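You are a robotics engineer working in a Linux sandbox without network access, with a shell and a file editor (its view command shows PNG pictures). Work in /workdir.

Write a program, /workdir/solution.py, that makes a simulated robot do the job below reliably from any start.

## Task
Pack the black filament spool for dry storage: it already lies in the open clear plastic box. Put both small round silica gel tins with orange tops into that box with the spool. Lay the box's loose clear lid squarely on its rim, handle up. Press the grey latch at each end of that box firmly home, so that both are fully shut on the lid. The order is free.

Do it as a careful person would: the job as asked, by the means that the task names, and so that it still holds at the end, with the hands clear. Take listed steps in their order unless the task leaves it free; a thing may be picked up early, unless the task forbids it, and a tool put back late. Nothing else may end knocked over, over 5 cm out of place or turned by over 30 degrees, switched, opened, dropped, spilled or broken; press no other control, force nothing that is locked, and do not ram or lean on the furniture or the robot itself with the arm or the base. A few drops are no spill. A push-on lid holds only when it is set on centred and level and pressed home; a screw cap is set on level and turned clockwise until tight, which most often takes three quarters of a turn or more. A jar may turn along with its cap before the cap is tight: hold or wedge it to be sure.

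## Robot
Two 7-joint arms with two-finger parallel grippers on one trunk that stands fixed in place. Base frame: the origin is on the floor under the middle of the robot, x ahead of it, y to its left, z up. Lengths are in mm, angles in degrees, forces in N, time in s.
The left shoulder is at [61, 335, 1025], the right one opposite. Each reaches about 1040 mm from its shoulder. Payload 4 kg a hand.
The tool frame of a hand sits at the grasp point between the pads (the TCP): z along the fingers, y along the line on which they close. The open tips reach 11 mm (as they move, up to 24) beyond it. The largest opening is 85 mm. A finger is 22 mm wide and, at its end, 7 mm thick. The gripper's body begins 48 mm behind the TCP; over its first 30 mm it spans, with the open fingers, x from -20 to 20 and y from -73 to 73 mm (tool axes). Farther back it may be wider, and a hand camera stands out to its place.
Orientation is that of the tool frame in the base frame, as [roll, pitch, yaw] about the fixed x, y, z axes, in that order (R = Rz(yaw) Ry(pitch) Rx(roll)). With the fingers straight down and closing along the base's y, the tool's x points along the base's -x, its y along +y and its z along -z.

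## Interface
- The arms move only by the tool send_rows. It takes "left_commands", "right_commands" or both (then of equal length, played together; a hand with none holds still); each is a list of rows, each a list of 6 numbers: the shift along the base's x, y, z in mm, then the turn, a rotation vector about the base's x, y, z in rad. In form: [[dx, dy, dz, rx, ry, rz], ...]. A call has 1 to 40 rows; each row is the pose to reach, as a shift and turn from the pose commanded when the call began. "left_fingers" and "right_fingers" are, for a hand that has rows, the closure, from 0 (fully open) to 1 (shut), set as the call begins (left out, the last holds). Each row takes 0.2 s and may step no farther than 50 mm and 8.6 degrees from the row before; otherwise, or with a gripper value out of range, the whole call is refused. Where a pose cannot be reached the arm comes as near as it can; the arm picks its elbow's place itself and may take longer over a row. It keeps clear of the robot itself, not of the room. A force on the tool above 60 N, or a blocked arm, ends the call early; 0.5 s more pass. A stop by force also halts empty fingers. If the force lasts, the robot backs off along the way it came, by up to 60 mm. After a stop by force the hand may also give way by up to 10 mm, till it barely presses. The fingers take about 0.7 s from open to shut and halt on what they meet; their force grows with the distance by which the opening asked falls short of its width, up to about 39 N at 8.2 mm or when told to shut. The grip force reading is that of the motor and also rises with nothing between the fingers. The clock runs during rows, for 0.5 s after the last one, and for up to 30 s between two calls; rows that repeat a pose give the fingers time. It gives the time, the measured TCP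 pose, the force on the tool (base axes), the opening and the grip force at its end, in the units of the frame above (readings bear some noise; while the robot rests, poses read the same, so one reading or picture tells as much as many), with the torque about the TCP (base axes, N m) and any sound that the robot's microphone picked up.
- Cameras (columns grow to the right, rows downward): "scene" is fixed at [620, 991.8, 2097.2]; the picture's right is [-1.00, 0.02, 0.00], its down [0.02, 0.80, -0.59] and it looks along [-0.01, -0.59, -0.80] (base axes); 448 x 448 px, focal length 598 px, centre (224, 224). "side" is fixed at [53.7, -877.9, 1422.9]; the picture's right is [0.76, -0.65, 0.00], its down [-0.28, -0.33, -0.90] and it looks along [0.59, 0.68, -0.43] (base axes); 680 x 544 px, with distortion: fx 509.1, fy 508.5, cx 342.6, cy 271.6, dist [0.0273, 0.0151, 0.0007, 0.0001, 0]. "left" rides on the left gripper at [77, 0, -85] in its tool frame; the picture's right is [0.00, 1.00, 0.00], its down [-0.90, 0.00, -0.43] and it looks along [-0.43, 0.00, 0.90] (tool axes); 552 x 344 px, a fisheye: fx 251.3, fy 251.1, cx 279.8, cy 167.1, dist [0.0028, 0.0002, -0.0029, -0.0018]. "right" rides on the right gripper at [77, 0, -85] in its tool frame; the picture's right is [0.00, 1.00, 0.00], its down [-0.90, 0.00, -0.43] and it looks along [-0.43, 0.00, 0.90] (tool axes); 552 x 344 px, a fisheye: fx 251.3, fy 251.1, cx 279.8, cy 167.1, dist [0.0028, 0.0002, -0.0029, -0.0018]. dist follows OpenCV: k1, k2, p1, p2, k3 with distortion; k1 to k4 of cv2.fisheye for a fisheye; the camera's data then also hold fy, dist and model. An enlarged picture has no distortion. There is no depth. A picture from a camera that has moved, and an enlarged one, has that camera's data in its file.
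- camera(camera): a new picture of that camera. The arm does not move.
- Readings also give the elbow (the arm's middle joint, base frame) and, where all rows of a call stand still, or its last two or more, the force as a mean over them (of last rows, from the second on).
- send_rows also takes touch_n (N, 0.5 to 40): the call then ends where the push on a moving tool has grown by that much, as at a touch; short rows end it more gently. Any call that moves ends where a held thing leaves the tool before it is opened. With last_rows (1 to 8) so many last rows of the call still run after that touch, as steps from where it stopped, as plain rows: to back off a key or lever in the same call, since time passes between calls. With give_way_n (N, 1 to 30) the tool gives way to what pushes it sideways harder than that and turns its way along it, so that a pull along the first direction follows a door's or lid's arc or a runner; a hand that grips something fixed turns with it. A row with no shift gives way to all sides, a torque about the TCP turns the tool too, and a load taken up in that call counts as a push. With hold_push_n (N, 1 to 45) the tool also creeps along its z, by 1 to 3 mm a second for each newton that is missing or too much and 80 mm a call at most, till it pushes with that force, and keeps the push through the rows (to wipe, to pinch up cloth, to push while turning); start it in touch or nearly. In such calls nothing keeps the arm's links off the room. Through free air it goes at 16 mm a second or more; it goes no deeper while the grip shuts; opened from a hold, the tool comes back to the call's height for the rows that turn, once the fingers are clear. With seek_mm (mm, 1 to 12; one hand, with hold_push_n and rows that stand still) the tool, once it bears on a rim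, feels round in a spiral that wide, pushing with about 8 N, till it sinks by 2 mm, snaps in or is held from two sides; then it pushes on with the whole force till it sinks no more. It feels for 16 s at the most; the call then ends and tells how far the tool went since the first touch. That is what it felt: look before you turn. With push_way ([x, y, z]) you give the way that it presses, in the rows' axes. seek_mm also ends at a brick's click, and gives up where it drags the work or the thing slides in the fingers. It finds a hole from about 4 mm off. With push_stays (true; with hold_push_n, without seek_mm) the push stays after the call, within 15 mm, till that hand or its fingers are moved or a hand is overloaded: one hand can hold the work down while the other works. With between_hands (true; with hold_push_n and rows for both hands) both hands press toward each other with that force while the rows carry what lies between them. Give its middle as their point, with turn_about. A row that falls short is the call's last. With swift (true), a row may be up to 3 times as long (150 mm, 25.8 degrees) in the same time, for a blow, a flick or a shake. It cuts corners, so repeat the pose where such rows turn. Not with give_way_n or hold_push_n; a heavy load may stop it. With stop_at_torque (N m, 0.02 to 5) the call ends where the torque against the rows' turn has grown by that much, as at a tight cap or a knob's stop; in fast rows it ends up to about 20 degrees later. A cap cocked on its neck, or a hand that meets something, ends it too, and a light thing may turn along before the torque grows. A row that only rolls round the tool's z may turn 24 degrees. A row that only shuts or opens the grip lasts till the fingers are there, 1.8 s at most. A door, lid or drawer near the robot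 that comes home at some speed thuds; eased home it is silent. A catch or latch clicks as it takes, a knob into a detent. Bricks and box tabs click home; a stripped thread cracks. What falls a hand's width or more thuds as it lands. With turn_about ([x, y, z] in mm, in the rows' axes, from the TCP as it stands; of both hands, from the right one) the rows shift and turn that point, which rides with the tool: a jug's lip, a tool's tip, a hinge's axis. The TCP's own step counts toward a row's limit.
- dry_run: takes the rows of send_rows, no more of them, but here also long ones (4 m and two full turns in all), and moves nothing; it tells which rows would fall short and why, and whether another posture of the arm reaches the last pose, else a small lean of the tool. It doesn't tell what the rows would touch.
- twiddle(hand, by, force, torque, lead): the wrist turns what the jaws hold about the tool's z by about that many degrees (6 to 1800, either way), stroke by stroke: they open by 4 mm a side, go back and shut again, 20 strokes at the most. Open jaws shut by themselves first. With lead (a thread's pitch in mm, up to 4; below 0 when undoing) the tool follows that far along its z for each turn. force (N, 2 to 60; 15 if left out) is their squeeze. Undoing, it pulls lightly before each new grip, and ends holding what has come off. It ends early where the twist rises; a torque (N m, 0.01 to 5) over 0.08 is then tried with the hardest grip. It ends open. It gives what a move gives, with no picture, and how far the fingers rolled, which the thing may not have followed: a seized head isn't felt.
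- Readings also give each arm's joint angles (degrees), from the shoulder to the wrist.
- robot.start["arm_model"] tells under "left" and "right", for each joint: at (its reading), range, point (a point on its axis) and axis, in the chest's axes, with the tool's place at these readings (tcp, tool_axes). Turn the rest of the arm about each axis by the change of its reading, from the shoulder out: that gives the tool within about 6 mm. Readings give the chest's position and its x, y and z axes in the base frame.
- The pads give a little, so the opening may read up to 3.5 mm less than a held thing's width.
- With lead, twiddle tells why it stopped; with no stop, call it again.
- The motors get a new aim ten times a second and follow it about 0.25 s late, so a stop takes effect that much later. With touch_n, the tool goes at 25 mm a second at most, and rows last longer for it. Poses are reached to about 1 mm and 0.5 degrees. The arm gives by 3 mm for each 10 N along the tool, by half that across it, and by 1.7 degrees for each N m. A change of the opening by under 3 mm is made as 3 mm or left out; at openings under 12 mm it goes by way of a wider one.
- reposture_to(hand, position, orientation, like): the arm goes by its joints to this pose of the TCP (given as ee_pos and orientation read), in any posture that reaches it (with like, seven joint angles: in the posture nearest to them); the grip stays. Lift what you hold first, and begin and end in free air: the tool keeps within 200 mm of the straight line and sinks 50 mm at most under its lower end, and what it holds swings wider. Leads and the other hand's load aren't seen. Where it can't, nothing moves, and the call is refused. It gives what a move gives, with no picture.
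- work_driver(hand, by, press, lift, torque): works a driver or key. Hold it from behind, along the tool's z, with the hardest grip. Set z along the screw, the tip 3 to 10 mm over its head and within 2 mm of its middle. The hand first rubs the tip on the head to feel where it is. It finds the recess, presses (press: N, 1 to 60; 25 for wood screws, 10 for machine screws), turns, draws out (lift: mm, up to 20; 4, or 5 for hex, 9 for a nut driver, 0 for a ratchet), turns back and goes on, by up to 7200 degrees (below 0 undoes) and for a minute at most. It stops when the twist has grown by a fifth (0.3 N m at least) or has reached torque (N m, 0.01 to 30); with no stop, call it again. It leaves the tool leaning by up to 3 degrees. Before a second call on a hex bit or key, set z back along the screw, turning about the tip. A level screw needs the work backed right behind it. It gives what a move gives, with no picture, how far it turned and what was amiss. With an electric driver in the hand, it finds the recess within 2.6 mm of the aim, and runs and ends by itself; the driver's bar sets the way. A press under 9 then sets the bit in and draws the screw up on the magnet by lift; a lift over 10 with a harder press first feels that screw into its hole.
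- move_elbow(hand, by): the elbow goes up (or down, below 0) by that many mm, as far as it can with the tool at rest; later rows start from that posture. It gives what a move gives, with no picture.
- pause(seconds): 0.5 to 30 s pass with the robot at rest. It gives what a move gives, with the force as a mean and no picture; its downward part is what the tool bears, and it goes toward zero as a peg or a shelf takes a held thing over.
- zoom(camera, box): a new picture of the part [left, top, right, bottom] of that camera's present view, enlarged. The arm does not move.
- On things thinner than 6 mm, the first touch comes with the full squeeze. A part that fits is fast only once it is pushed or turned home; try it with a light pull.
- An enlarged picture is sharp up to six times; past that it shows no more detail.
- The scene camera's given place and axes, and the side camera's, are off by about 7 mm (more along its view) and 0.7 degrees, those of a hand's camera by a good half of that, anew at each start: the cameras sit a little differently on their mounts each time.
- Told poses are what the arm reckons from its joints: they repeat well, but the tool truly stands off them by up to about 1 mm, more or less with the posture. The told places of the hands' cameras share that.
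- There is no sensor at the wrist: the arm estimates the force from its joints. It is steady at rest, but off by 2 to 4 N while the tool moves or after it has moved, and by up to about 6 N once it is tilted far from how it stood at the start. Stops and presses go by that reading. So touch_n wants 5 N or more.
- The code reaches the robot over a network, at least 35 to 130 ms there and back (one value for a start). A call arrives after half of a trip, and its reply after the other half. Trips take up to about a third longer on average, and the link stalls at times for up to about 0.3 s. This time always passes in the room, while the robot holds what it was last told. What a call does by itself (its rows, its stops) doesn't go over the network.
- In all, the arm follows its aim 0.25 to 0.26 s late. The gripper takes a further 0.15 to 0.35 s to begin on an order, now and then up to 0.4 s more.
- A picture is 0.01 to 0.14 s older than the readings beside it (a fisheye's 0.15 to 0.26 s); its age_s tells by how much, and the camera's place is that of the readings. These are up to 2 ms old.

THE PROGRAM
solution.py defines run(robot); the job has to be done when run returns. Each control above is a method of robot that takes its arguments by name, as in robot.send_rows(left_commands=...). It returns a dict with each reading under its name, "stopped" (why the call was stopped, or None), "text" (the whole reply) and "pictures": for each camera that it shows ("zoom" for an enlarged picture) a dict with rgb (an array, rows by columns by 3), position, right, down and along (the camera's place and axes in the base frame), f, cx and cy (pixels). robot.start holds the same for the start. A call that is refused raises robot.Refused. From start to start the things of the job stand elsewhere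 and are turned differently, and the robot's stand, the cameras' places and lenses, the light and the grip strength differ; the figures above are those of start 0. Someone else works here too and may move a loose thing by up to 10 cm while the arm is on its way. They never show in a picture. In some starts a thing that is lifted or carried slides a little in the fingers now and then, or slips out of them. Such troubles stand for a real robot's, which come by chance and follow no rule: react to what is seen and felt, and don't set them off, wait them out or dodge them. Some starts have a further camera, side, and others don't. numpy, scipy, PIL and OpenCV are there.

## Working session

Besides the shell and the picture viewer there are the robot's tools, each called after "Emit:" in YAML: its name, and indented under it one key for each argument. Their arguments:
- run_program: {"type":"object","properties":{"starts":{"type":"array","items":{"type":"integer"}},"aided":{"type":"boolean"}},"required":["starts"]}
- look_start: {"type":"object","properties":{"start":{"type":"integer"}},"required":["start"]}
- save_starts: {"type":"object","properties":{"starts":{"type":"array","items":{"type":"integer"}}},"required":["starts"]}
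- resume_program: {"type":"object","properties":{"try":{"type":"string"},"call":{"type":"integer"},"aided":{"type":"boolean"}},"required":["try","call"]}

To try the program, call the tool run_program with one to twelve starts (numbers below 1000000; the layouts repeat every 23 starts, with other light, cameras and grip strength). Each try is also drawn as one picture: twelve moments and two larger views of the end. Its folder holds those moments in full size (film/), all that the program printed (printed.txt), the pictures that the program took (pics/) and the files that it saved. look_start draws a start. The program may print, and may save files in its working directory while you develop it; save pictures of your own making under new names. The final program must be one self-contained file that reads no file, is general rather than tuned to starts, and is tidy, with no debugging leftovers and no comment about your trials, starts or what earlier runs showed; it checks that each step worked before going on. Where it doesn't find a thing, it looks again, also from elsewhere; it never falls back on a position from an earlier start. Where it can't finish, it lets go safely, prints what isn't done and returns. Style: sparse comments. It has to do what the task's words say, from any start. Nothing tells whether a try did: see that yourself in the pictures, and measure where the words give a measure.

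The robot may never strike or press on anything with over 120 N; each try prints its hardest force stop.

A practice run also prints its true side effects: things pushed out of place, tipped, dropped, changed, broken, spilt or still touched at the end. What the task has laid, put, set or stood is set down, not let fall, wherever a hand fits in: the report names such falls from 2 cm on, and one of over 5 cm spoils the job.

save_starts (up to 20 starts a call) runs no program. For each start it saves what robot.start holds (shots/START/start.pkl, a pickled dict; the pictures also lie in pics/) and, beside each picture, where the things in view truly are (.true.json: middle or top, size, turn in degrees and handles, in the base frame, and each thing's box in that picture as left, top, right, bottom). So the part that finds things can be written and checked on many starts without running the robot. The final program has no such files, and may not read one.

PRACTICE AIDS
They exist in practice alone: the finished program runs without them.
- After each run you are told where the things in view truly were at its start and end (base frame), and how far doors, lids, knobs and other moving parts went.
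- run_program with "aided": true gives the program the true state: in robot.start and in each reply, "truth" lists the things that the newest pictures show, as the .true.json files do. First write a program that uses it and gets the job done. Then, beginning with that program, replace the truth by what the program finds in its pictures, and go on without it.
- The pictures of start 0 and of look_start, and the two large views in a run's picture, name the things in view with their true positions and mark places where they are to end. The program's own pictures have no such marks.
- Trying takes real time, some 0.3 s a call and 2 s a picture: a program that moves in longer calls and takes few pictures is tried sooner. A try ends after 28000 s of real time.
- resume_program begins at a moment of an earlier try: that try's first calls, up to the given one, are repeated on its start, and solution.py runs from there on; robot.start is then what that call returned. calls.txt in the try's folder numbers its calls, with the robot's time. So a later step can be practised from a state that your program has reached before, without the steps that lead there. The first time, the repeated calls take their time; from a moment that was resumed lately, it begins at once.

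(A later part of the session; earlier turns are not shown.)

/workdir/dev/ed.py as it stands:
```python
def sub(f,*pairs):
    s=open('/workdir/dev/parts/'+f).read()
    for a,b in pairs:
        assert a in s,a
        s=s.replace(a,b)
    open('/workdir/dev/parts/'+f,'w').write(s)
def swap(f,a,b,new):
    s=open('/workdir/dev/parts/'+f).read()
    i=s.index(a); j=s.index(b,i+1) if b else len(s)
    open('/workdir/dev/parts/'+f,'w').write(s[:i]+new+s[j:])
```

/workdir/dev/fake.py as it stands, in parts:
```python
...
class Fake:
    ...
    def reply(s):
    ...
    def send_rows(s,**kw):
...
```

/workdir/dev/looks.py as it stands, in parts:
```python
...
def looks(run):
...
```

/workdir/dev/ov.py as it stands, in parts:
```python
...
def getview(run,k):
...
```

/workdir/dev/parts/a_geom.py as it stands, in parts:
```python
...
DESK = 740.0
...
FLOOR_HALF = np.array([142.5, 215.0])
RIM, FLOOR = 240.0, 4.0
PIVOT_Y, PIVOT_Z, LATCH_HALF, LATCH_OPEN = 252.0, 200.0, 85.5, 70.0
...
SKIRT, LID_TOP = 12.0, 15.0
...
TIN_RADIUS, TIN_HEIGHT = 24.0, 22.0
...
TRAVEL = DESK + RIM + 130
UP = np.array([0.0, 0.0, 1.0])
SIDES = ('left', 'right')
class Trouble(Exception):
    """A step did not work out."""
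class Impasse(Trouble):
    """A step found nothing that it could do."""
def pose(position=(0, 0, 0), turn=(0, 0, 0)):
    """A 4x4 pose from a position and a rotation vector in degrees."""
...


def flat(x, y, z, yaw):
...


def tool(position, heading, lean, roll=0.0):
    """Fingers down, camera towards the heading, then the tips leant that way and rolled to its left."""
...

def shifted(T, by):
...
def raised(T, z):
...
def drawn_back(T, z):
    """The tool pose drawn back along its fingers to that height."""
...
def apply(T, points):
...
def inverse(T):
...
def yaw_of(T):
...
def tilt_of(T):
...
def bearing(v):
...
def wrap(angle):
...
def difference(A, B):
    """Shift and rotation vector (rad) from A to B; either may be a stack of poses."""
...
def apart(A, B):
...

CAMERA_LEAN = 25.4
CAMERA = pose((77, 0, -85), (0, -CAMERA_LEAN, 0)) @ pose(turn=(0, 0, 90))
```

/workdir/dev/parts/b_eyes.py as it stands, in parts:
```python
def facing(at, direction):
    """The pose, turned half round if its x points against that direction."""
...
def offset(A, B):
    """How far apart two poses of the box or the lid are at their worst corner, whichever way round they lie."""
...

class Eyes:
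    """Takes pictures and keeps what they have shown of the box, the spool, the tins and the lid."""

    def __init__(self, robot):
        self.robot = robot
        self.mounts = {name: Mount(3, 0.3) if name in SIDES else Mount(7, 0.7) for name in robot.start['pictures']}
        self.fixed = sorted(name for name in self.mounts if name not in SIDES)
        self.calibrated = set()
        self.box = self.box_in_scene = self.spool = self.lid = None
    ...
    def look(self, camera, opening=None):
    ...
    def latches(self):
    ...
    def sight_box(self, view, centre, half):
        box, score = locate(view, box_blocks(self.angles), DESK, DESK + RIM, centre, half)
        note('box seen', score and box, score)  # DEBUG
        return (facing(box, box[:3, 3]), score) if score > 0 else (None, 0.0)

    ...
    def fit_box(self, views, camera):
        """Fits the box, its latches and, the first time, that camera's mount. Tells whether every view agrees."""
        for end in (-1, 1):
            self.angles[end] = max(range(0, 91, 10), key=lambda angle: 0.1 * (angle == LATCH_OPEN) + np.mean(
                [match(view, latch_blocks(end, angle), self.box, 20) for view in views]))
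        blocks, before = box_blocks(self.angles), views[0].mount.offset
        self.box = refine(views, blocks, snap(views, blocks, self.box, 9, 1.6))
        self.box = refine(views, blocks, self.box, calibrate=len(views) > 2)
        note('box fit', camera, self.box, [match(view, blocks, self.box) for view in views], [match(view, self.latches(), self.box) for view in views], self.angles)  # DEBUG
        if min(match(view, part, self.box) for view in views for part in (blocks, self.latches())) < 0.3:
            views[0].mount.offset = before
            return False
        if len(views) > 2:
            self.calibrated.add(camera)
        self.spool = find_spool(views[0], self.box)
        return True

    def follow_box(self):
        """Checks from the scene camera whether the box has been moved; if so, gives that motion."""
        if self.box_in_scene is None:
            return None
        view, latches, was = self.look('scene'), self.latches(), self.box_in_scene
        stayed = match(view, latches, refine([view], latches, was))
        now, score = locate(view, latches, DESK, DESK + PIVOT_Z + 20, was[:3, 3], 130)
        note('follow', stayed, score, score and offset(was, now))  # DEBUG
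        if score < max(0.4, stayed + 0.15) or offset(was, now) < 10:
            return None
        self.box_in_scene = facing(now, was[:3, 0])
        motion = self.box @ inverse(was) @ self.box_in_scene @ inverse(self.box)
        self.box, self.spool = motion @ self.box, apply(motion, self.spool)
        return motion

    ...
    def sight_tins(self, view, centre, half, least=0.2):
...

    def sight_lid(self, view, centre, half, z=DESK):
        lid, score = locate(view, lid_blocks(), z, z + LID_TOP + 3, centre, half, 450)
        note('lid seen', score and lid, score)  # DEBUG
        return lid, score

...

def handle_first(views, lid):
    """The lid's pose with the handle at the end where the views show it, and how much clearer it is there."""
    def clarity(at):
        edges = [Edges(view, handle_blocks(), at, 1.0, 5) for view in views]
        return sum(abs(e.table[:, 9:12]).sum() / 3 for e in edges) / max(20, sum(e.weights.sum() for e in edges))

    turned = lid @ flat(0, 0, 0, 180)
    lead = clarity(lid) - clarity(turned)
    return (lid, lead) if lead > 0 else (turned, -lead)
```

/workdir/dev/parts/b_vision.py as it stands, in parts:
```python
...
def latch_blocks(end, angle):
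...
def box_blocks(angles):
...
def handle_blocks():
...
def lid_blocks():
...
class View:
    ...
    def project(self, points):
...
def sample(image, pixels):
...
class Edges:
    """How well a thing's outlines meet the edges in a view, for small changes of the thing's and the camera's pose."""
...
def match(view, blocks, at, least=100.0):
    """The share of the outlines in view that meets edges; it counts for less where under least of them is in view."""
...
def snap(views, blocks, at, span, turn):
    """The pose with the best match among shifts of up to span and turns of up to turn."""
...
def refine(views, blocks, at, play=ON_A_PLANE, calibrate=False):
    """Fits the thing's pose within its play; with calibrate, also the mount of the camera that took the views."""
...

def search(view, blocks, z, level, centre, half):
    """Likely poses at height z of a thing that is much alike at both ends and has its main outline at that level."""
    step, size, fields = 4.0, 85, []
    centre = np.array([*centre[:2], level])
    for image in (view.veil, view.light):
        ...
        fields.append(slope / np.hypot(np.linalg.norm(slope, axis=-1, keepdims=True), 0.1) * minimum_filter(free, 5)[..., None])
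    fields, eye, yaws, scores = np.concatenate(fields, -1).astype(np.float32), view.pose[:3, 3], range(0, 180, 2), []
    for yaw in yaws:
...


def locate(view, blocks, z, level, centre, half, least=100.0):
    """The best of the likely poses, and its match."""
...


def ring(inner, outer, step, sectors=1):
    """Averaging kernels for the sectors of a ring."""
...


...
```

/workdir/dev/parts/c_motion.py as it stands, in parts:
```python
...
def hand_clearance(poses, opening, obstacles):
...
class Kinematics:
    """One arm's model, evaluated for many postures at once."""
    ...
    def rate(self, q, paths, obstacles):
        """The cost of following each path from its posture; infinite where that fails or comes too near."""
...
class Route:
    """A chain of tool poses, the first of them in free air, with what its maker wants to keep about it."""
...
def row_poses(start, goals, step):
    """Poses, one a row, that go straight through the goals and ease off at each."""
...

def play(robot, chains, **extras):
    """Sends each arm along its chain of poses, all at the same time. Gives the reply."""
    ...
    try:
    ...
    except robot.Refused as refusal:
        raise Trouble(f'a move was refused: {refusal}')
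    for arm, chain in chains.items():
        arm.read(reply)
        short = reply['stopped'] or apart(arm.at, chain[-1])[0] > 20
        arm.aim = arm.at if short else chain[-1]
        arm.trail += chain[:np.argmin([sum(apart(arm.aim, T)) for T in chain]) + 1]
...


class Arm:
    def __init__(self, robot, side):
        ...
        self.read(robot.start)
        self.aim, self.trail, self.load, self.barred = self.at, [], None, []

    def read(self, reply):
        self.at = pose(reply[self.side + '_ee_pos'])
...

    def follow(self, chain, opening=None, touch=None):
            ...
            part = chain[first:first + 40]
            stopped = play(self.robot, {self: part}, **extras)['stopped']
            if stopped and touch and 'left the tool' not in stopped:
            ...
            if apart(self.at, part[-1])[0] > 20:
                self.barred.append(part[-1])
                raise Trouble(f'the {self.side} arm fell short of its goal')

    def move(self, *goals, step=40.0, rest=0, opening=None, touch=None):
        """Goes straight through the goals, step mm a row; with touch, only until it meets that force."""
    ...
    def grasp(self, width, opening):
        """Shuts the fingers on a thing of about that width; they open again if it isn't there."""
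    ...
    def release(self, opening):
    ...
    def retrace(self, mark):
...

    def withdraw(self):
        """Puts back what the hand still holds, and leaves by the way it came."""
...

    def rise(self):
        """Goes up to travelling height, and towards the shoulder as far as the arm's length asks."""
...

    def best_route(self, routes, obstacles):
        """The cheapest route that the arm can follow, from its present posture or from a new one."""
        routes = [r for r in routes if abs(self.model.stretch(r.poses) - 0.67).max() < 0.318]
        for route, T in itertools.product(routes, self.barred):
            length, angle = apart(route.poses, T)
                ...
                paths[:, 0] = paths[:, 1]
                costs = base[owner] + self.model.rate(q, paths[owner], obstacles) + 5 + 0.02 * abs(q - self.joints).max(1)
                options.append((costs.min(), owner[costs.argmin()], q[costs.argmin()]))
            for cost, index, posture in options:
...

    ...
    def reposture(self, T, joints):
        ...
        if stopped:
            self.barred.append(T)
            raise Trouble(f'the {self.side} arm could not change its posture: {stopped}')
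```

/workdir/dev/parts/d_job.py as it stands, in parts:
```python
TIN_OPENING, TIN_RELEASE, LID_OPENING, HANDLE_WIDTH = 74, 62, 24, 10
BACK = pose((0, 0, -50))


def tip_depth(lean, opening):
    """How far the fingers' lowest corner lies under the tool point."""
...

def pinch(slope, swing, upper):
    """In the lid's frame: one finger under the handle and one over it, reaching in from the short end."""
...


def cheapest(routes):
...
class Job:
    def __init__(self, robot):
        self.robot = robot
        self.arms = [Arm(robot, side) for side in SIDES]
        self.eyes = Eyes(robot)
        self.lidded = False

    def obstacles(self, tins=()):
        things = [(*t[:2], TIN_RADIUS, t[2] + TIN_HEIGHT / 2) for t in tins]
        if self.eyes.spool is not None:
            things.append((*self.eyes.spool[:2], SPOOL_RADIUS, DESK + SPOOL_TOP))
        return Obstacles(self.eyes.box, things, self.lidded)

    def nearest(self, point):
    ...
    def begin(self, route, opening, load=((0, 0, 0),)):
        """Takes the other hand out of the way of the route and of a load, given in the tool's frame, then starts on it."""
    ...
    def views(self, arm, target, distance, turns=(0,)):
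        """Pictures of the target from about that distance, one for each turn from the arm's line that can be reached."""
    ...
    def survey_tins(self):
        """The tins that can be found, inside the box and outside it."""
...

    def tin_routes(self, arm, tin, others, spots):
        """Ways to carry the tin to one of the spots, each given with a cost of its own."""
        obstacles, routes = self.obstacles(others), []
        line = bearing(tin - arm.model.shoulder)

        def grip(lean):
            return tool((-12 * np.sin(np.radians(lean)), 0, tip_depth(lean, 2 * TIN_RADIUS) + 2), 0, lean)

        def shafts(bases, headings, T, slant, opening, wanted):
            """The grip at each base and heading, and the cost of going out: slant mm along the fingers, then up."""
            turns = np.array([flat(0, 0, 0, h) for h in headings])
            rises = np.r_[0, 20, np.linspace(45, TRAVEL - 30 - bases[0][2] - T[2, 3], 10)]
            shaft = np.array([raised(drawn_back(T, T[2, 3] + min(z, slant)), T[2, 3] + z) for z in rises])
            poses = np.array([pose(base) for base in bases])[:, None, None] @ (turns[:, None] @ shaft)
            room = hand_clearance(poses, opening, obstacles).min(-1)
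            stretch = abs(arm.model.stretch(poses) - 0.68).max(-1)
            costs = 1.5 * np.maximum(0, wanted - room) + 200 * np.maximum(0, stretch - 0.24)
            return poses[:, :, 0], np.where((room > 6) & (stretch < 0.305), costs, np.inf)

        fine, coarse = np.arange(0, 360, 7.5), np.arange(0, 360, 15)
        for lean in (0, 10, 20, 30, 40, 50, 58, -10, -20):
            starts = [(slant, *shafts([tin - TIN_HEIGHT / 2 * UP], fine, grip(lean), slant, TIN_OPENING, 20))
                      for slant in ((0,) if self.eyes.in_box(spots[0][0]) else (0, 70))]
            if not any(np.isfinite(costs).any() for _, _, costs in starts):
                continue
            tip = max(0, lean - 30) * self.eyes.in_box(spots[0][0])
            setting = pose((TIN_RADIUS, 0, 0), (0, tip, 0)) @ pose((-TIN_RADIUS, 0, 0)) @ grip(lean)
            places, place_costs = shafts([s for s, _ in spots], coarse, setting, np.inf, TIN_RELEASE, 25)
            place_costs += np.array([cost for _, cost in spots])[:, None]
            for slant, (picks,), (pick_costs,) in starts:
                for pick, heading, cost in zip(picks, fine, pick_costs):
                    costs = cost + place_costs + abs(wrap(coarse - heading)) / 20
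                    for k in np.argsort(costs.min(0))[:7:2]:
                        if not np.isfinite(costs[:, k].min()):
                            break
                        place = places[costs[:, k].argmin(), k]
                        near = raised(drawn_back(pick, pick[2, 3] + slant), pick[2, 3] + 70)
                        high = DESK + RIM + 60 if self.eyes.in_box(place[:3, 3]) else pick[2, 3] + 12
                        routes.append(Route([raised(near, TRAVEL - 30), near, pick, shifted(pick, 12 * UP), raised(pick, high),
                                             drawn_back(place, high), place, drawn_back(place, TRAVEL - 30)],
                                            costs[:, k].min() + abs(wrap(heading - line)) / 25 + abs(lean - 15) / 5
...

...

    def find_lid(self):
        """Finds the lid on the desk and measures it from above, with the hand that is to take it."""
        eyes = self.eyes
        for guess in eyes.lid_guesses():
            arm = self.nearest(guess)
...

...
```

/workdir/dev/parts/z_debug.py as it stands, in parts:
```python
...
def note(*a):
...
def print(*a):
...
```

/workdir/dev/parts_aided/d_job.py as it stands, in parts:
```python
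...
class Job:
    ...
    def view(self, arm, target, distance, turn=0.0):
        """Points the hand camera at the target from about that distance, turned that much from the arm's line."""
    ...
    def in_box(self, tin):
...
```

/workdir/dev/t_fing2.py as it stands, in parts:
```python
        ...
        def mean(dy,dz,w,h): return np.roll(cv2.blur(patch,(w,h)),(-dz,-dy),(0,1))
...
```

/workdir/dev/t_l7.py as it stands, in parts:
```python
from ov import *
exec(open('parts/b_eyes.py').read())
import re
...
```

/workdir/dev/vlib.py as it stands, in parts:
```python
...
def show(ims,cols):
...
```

```bash
cd /workdir/dev; cat > t_plan.py <<'EOF'
from ov import *
ims=[]
for run,B in (('022_start8',flat(750,150,DESK,0)),):
    L=looks(run); ks=[k for k,l in enumerate(L) if l['tag'].startswith('find_lid') or l['tag'].startswith('lid_guesses')]
    print([(k,L[k]['tag'],L[k]['camera']) for k in ks])
    for k in ks:
        v,l=getview(run,k)
        xs=np.arange(400,-400,-1.5); ys=np.arange(-200,-1100,-1.5)
        P=np.stack(np.broadcast_arrays(xs[:,None],ys[None,:],0.),-1)
        im=np.clip(sample(v.picture['rgb'],v.project(apply(B,P)))[:,:,::-1]*1.5,0,255).astype(np.uint8).copy()
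        for x in range(-300,400,100):
            cv2.putText(im,str(x),(2,int((400-x)/1.5)),0,.4,(0,255,255))
            for y in range(-300,-1100,-100): cv2.circle(im,(int((-200-y)/1.5),int((400-x)/1.5)),2,(0,255,0),-1)
        for y in range(-300,-1100,-100): cv2.putText(im,str(y),(int((-200-y)/1.5)-15,12),0,.4,(0,255,255))
        ims.append(im)
show(ims,2)
EOF
python3 t_plan.py
```

```text
[(19, 'find_lid.lid_guesses', 'scene'), (20, 'find_lid.lid_guesses', 'side'), (24, 'find_lid.views', 'right'), (25, 'find_lid.views', 'right')]
```

View /workdir/dev/m.png

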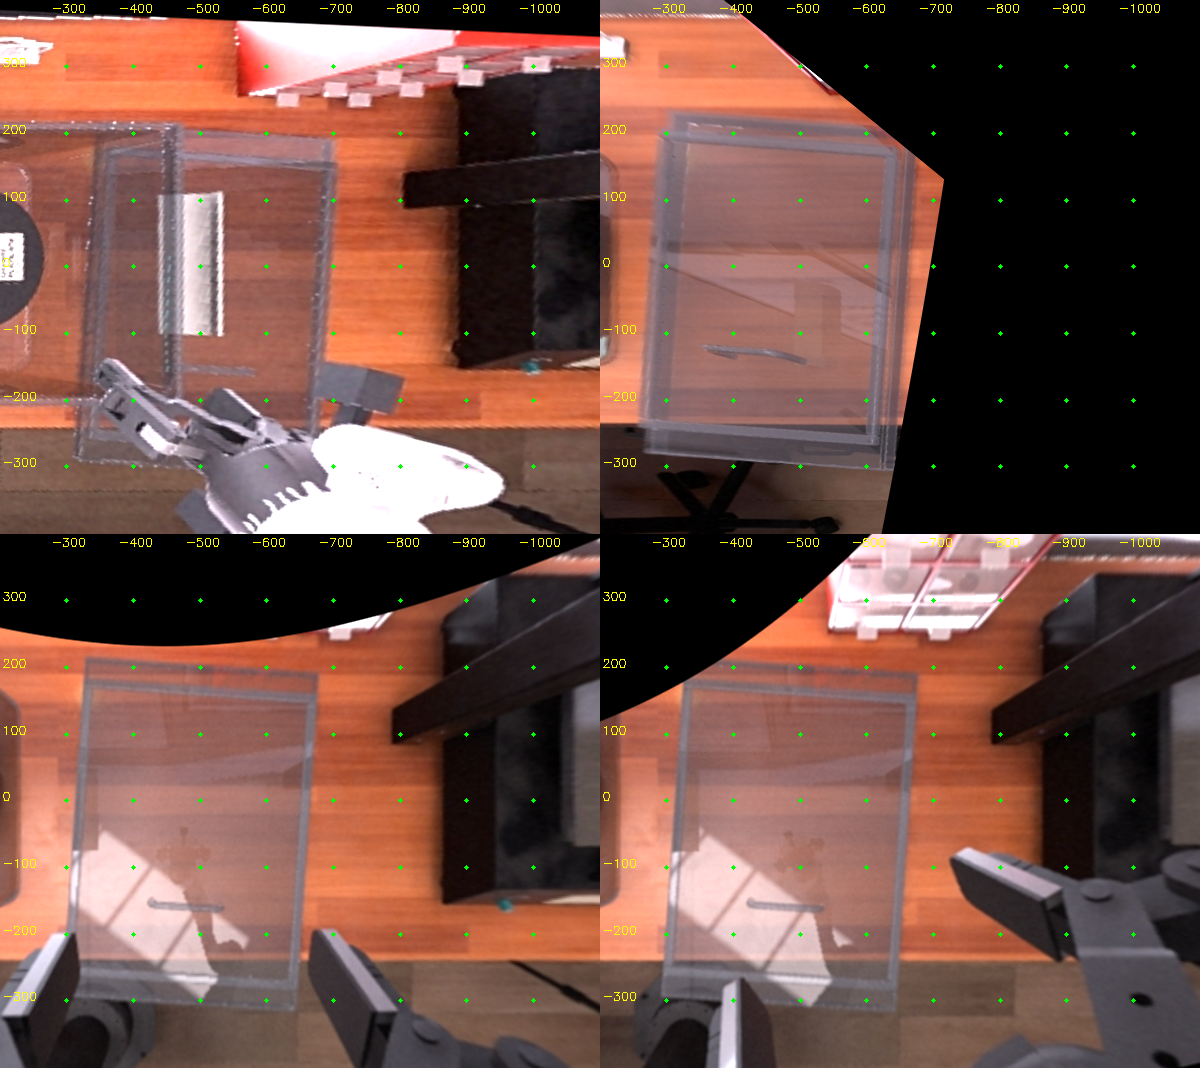

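```bash
cd /workdir/dev; cp -r parts parts_v1; cat > e1.py <<'EOF'
from ed import *
# ---- vision
sub('b_vision.py',
("def search(view, blocks, z, level, centre, half):","def search(view, blocks, z, level, centre, half, yaws=range(0, 180, 2)):"),
("fields, eye, yaws, scores = np.concatenate(fields, -1).astype(np.float32), view.pose[:3, 3], range(0, 180, 2), []",
 "fields, eye, scores = np.concatenate(fields, -1).astype(np.float32), view.pose[:3, 3], []"),
)
swap('b_vision.py','def locate(','def ring(','''def fit(views, blocks, at, span=9.0):
    return refine(views, blocks, snap(views, blocks, at, span, span / 5.5))


def best_match(view, blocks, poses, least=100.0):
    """The best of the likely poses, once fitted, and its match."""
    found = [fit([view], blocks, at, 12) for at in poses]
    return max(((at, match(view, blocks, at, least)) for at in found), key=lambda f: f[1], default=(None, 0.0))


''')
sub('b_eyes.py',
("        box, score = locate(view, box_blocks(self.angles), DESK, DESK + RIM, centre, half)\n",
 "        blocks = box_blocks(self.angles)\n        box, score = best_match(view, blocks, search(view, blocks, DESK, DESK + RIM, centre, half))\n"),
("        self.box = refine(views, blocks, snap(views, blocks, self.box, 9, 1.6))\n        self.box = refine(views, blocks, self.box, calibrate=len(views) > 2)\n",
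 "        self.box = refine(views, blocks, fit(views, blocks, self.box), calibrate=len(views) > 2)\n"),
("        now, score = locate(view, latches, DESK, DESK + PIVOT_Z + 20, was[:3, 3], 130)\n",
 "        likely = search(view, latches, DESK, DESK + PIVOT_Z + 20, was[:3, 3], 130, yaw_of(was) + np.arange(-24, 25, 2))\n        now, score = best_match(view, latches, likely)\n"),
("score < max(0.4, stayed + 0.15)","score < max(0.5, stayed + 0.15)"),
("    def sight_lid(self, view, centre, half, z=DESK):\n        lid, score = locate(view, lid_blocks(), z, z + LID_TOP + 3, centre, half, 450)\n",
 "    def sight_lid(self, view, centre, half):\n        lid, score = best_match(view, lid_blocks(), search(view, lid_blocks(), DESK, DESK + LID_TOP + 3, centre, half), 450)\n"),
)
swap('b_eyes.py','\n\ndef handle_first',None,'''
    def fit_lid(self, views, lid):
        """Fits the lid on the desk and turns it so that its handle is where the views show it. Tells whether they agree."""
        lid = fit(views, lid_blocks(), lid)
        (other, _), (clarity, lid) = sorted(((handle_clarity(views, at), at) for at in (lid, lid @ flat(0, 0, 0, 180))),
                                            key=lambda f: f[0])
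        note('lid fit', lid, [match(view, lid_blocks(), lid, 450) for view in views], clarity, other)  # DEBUG
        found = clarity > other + 0.08 and min(match(view, lid_blocks(), lid, 450) for view in views) > 0.28
        self.lid = lid if found else self.lid
        return found

    def fit_closed_box(self, views):
        """Fits the latches and the lid between them. Tells whether the lid is there."""
        def latch_match(end, angle):
            blocks = latch_blocks(end, angle)
            return max(np.mean([match(view, blocks, self.box @ pose((0, y, 0)), 20) for view in views]) for y in (-4, 0, 4))

        def lid_match(at):
            return np.mean([match(view, lid_blocks(), at, 450) for view in views])

        z = DESK + RIM - SKIRT
        likely = [raised(self.lid, z), *search(views[-1], lid_blocks(), z, z + LID_TOP + 3, self.box[:3, 3], 110)]
        found = [fit(views, lid_blocks(), facing(at, self.lid[:3, 0])) for at in likely]
        lid = max(found, key=lambda at: lid_match(at) + handle_clarity(views, at) + 0.1 * (at is found[0]))
        for end in (-1, 1):
            self.angles[end] = max((0, 15, 25, 40, 55, 70, 85), key=lambda angle: latch_match(end, angle))
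        self.box, self.lid = fit(views, self.latches(), self.box), lid
        note('closed box', self.box, [match(v, self.latches(), self.box) for v in views], inverse(self.box) @ lid, lid_match(lid), handle_clarity(views, lid), offset(self.box, lid), self.angles)  # DEBUG
        return lid_match(lid) + handle_clarity(views, lid) > 0.45
''')
sub('b_eyes.py',("class Eyes:",'''def handle_clarity(views, lid):
    edges = [Edges(view, handle_blocks(), lid, 1.0, 5) for view in views]
    return sum(abs(e.table[:, 9:12]).sum() / 3 for e in edges) / max(20, sum(e.weights.sum() for e in edges))


class Eyes:'''))

# ---- motion
sub('c_motion.py',
("        self.aim, self.trail, self.load, self.barred = self.at, [], None, []\n",
 "        self.aim, self.trail, self.load = self.at, [], None\n        self.barred_poses, self.barred_postures, self.clicks = [], [], 0\n"),
("                self.barred.append(part[-1])","                self.barred_poses.append(part[-1])"),
("itertools.product(routes, self.barred)","itertools.product(routes, self.barred_poses)"),
("                costs = base[owner] + self.model.rate(q, paths[owner], obstacles) + 5 + 0.02 * abs(q - self.joints).max(1)\n",
 "                costs = base[owner] + self.model.rate(q, paths[owner], obstacles) + 6 + 0.04 * abs(q - self.joints).max(1)\n"
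 "                for posture in self.barred_postures:\n                    costs += 50 * (abs(q - posture).max(1) < 25)\n"),
("            self.barred.append(T)\n","            self.barred_postures.append(joints)\n"),
("        arm.read(reply)\n        short","        arm.read(reply)\n        arm.clicks += sounds.count('click')\n        short"),
("        raise Trouble(f'a move was refused: {refusal}')\n","        raise Trouble(f'a move was refused: {refusal}')\n    sounds = ' '.join(line for line in reply['text'].splitlines() if line.startswith('heard'))\n"),
)
swap('c_motion.py','    def withdraw(','    def rise(','''    def put_back(self, mark, width):
        self.move(rest=4)
        if abs(self.width - width) < 3:
            self.retrace(mark - 1)
        else:
            self.trail = [self.aim @ BACK]

    def withdraw(self):
        """Puts back what the hand still holds, lets go, and leaves by the way it came."""
        steps = [lambda: self.retrace(0), self.rise]
        if self.load:
            mark, width, opening = self.load
            steps[:0] = [lambda: self.put_back(mark, width), lambda: self.move(rest=6, opening=opening)]
        for step in steps:
            try:
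                step()
            except Trouble as trouble:
                print(f'While backing off, {trouble}.')
        self.trail, self.load = [], None

''')
sub('a_geom.py',("CAMERA_LEAN = 25.4","BACK = pose((0, 0, -50))\nCAMERA_LEAN = 25.4"))
sub('d_job.py',("BACK = pose((0, 0, -50))\n",""))
EOF
python3 e1.py; grep -n "locate\|snap(" parts/*.py
```

```text
parts/b_vision.py:199:def snap(views, blocks, at, span, turn):
parts/b_vision.py:260:    return refine(views, blocks, snap(views, blocks, at, span, span / 5.5))
parts/d_job.py:229:            lid = refine(views, lid_blocks(), snap(views, lid_blocks(), lid, 9, 1.6))
parts/d_job.py:339:        box, score = locate(views[-1], latches, DESK, DESK + PIVOT_Z + 20, eyes.box[:3, 3], 110)
parts/d_job.py:340:        if score > match(views[-1], latches, refine(views, latches, snap(views, latches, eyes.box, 9, 1.6))) + 0.15:
parts/d_job.py:342:        eyes.box = refine(views, latches, snap(views, latches, eyes.box, 9, 1.6))
parts/d_job.py:347:        eyes.lid = refine(views, blocks, snap(views, blocks, facing(lid, eyes.lid[:3, 0]), 6, 0.8))
```

```bash
cd /workdir/dev; cat > e2.py <<'EOF'
from ed import *
swap('c_motion.py','def play(','    def read(','''class Drive:
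    """Sends rows to the robot and counts the clicks that it hears."""

    def __init__(self, robot):
        self.robot, self.clicks = robot, 0

    def play(self, chains, **extras):
        """Sends each arm along its chain of poses, all at the same time. Tells why they stopped early, if they did."""
        rows = {arm.side + '_commands': [np.r_[difference(arm.aim, T)].tolist() for T in chain] for arm, chain in chains.items()}
        try:
            reply = self.robot.send_rows(**rows, **extras)
        except self.robot.Refused as refusal:
            raise Trouble(f'a move was refused: {refusal}')
        self.clicks += sum(line.count('click') for line in reply['text'].splitlines() if line.startswith('heard'))
        for arm, chain in chains.items():
            arm.read(reply)
            short = reply['stopped'] or apart(arm.at, chain[-1])[0] > 20
            arm.aim = arm.at if short else chain[-1]
            arm.trail += chain[:np.argmin([sum(apart(arm.aim, T)) for T in chain]) + 1]
        return reply['stopped']


class Arm:
    def __init__(self, drive, side):
        self.drive, self.robot, self.side = drive, drive.robot, side
        self.model = Kinematics(self.robot.start, side)
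        self.read(self.robot.start)
        self.aim, self.trail, self.load = self.at, [], None
        self.barred_poses, self.barred_postures = [], []

''')
sub('c_motion.py',("stopped = play(self.robot, {self: part}, **extras)['stopped']","stopped = self.drive.play({self: part}, **extras)"))
swap('d_job.py','    def __init__(self, robot):','    def obstacles(','''    def __init__(self, robot):
        self.drive, self.eyes = Drive(robot), Eyes(robot)
        self.arms = [Arm(self.drive, side) for side in SIDES]
        self.lidded = self.seated = self.troubled = False
        self.stands, self.layings = [], 0

    def front(self):
        """The least x in the box's frame at which a thing is known to stand on the desk."""
        return min([apply(inverse(self.eyes.box), place)[0] for place in self.stands] + [-FLOOR_HALF[0]])

''')
swap('d_job.py','    def tin_routes(','    def find_lid(','''    def tin_routes(self, arm, tin, others, spots):
        """Ways to carry the tin to one of the spots, each given with a cost of its own."""
        obstacles, routes, packing = self.obstacles(others), [], self.eyes.in_box(spots[0][0])
        line, foot = bearing(tin - arm.model.shoulder), tin - TIN_HEIGHT / 2 * UP

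        def shafts(bases, headings, grip, slant, opening, wanted):
            """The grip at each base and heading, and the cost of going out: slant mm along the fingers, then up."""
            turns = np.array([flat(0, 0, 0, h) for h in headings])
            rises = np.r_[0, 20, np.linspace(45, TRAVEL - 30 - bases[0][2] - grip[2, 3], 10)]
            shaft = np.array([way_out(grip, slant, z) for z in rises])
            poses = np.array([pose(base) for base in bases])[:, None, None] @ (turns[:, None] @ shaft)
            room = hand_clearance(poses, opening, obstacles).min(-1)
            tin_room = obstacles((poses @ inverse(grip) @ (0, 0, TIN_HEIGHT / 2, 1))[..., :3])
            free = ~packing | (tin_room.min(-1) > np.minimum(TIN_RADIUS + 5, tin_room[..., 0] - 2))
            stretch = abs(arm.model.stretch(poses) - 0.68).max(-1)
            costs = 1.5 * np.maximum(0, wanted - room) + 200 * np.maximum(0, stretch - 0.24)
            return poses[:, :, 0], np.where(free & (room > 6) & (stretch < 0.305), costs, np.inf)

        fine, coarse = np.arange(0, 360, 7.5), np.arange(0, 360, 15)
        for lean in (0, 10, 20, 30, 40, 50, 58, -10, -20, -30, -40):
            grip = tool((-12 * np.sin(np.radians(lean)), 0, tip_depth(lean, 2 * TIN_RADIUS) + 2), 0, lean)
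            starts = [(slant, *shafts([foot], fine, grip, slant, TIN_OPENING, 20)) for slant in ((0, 35, 70) if lean else (0,))]
            if not any(np.isfinite(costs).any() for _, _, costs in starts):
                continue
            tip = (lean - np.clip(lean, -25, 30)) * packing
            edge = np.array([np.sign(tip) * TIN_RADIUS, 0, 0])
            setting = pose(edge, (0, tip, 0)) @ pose(-edge) @ grip
            places, place_costs = shafts([s for s, _ in spots], coarse, setting, np.inf, TIN_RELEASE, 25)
            place_costs += np.array([cost for _, cost in spots])[:, None]
            for slant, (picks,), (pick_costs,) in starts:
                for pick, heading, cost in zip(picks, fine, pick_costs):
                    costs = cost + place_costs + abs(wrap(coarse - heading)) / 20
                    for k in np.argsort(costs.min(0))[:7:2]:
                        if not np.isfinite(costs[:, k].min()):
                            break
                        place, near = places[costs[:, k].argmin(), k], way_out(pick, slant, 70)
                        lifted = way_out(pick, slant * packing, max(32, slant * packing))
                        high = DESK + RIM + 60 if packing else lifted[2, 3]
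                        poses = [raised(near, TRAVEL - 30), near, pick, shifted(pick, 5 * UP), lifted, raised(lifted, high),
                                 drawn_back(place, high), place, drawn_back(place, TRAVEL - 30)]
                        if packing or hand_clearance(np.array(row_poses(poses[5], poses[6:7], 25)), 50, obstacles).min() > 8:
                            routes.append(Route(poses, costs[:, k].min() + abs(wrap(heading - line)) / 25 + abs(lean - 15) / 5
                                                + slant / 5 + abs(tip) / 4 + 30 * (arm is not self.nearest(tin))))
        return routes

    def tin_plan(self, tin, others, spots):
        obstacles = self.obstacles(others)
        spots = [(s, cost) for s, cost in spots if obstacles(s + 10 * UP) > TIN_RADIUS + 20]
        return cheapest(arm.best_route(self.tin_routes(arm, tin, others, spots), obstacles) for arm in self.arms if spots)

    def tin_route(self, tin, others):
        """Into the box; where that is awkward, along the desk's front to a place from which it is easier."""
        eyes = self.eyes
        grid = [apply(eyes.box, (x, y, FLOOR)) for x in range(-75, 101, 25) for y in range(-150, 151, 25)]
        spots = [(s, 0 if any(map(eyes.in_box, others)) else 20 - np.linalg.norm(s - eyes.spool) / 12) for s in grid]
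        direct = self.tin_plan(tin, others, spots)
        if direct and direct.cost < 70:
            return direct
        stops = []
        for y in range(-200, 401, 100):
            stop = apply(eyes.box, (self.front(), y, 0))
            onward = self.tin_plan(stop + TIN_HEIGHT / 2 * UP, others, spots)
            if onward and onward.cost < 55:
                stops.append((stop, onward.cost + np.linalg.norm(stop - tin) / 20))
        relay = self.tin_plan(tin, others, stops)
        return direct if direct and (not relay or relay.cost > direct.cost + 30) else relay

    def move_tin(self, route, tin):
        eyes, arm = self.eyes, route.arm
        note('tin route', arm.side, route.cost, route.posture, [(T, 180 - tilt_of(T)) for T in route.poses[[2, -2]]])  # DEBUG
        self.begin(route, TIN_OPENING)
        if eyes.follow_box() is not None:
            raise Trouble('the box was moved')
        _, near, *ends, across, place, out = route.poses
        arm.move(near, rest=3)
        shifts = [seen - tin for seen, _ in eyes.sight_tins(eyes.look(arm.side, arm.width), tin, 60, 0.15)]
        if not shifts or np.linalg.norm(shifts[0]) > 12:
            raise Trouble('the tin is not where it was seen')
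        pick, loose, lifted, up = (shifted(T, shifts[0]) for T in ends)
        arm.move(shifted(near, shifts[0]), *([lifted] if lifted[2, 3] < near[2, 3] - 10 and eyes.in_box(place[:3, 3]) else []), pick, step=10, touch=12)
        if arm.at[2, 3] > pick[2, 3] + 5:
            raise Trouble('the fingers met something on their way to the tin')
        arm.grasp(2 * TIN_RADIUS - 1, TIN_OPENING)
        arm.move(loose, lifted, step=10)
        arm.move(up, across, step=30, rest=2)
        motion = eyes.follow_box() if eyes.in_box(place[:3, 3]) else None
        if motion is not None:
            across, place, out = motion @ np.array([across, place, out])
        arm.move(across, drawn_back(place, min(across[2, 3], place[2, 3] + 25)), step=30)
        arm.move(shifted(place, -UP), step=5, touch=8)
        note('placed', arm.width, arm.at[:3, 3] - place[:3, 3], arm.force)  # DEBUG
        if arm.at[2, 3] > place[2, 3] + 15:
            raise Trouble('something is in the way of the tin')
        arm.release(TIN_RELEASE)
        arm.move(drawn_back(place, place[2, 3] + 90), out, step=30)

    def pack_tins(self):
        """Moves a tin that is still outside. Tells whether both were seen in the box."""
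        tins = self.survey_tins()
        outside = [k for k, tin in enumerate(tins) if not self.eyes.in_box(tin)]
        self.stands += [tins[k] for k in outside]
        for k in sorted(outside, key=lambda k: -abs(apply(inverse(self.eyes.box), tins[k])[1])):
            route = self.tin_route(tins[k], tins[:k] + tins[k + 1:])
            if route:
                self.move_tin(route, tins[k])
                return False
        if outside or len(tins) < 2:
            raise Impasse('a tin is out of reach' if outside else 'a tin was not found')
        return True

''')
sub('d_job.py',("def pinch(",'''def way_out(T, slant, rise):
    """The tool pose that much higher: up to slant mm of it along the fingers, the rest straight up."""
    return raised(drawn_back(T, T[2, 3] + min(rise, slant)), T[2, 3] + rise)


def pinch('''))
EOF
python3 e2.py
```

```text
(no output)
```

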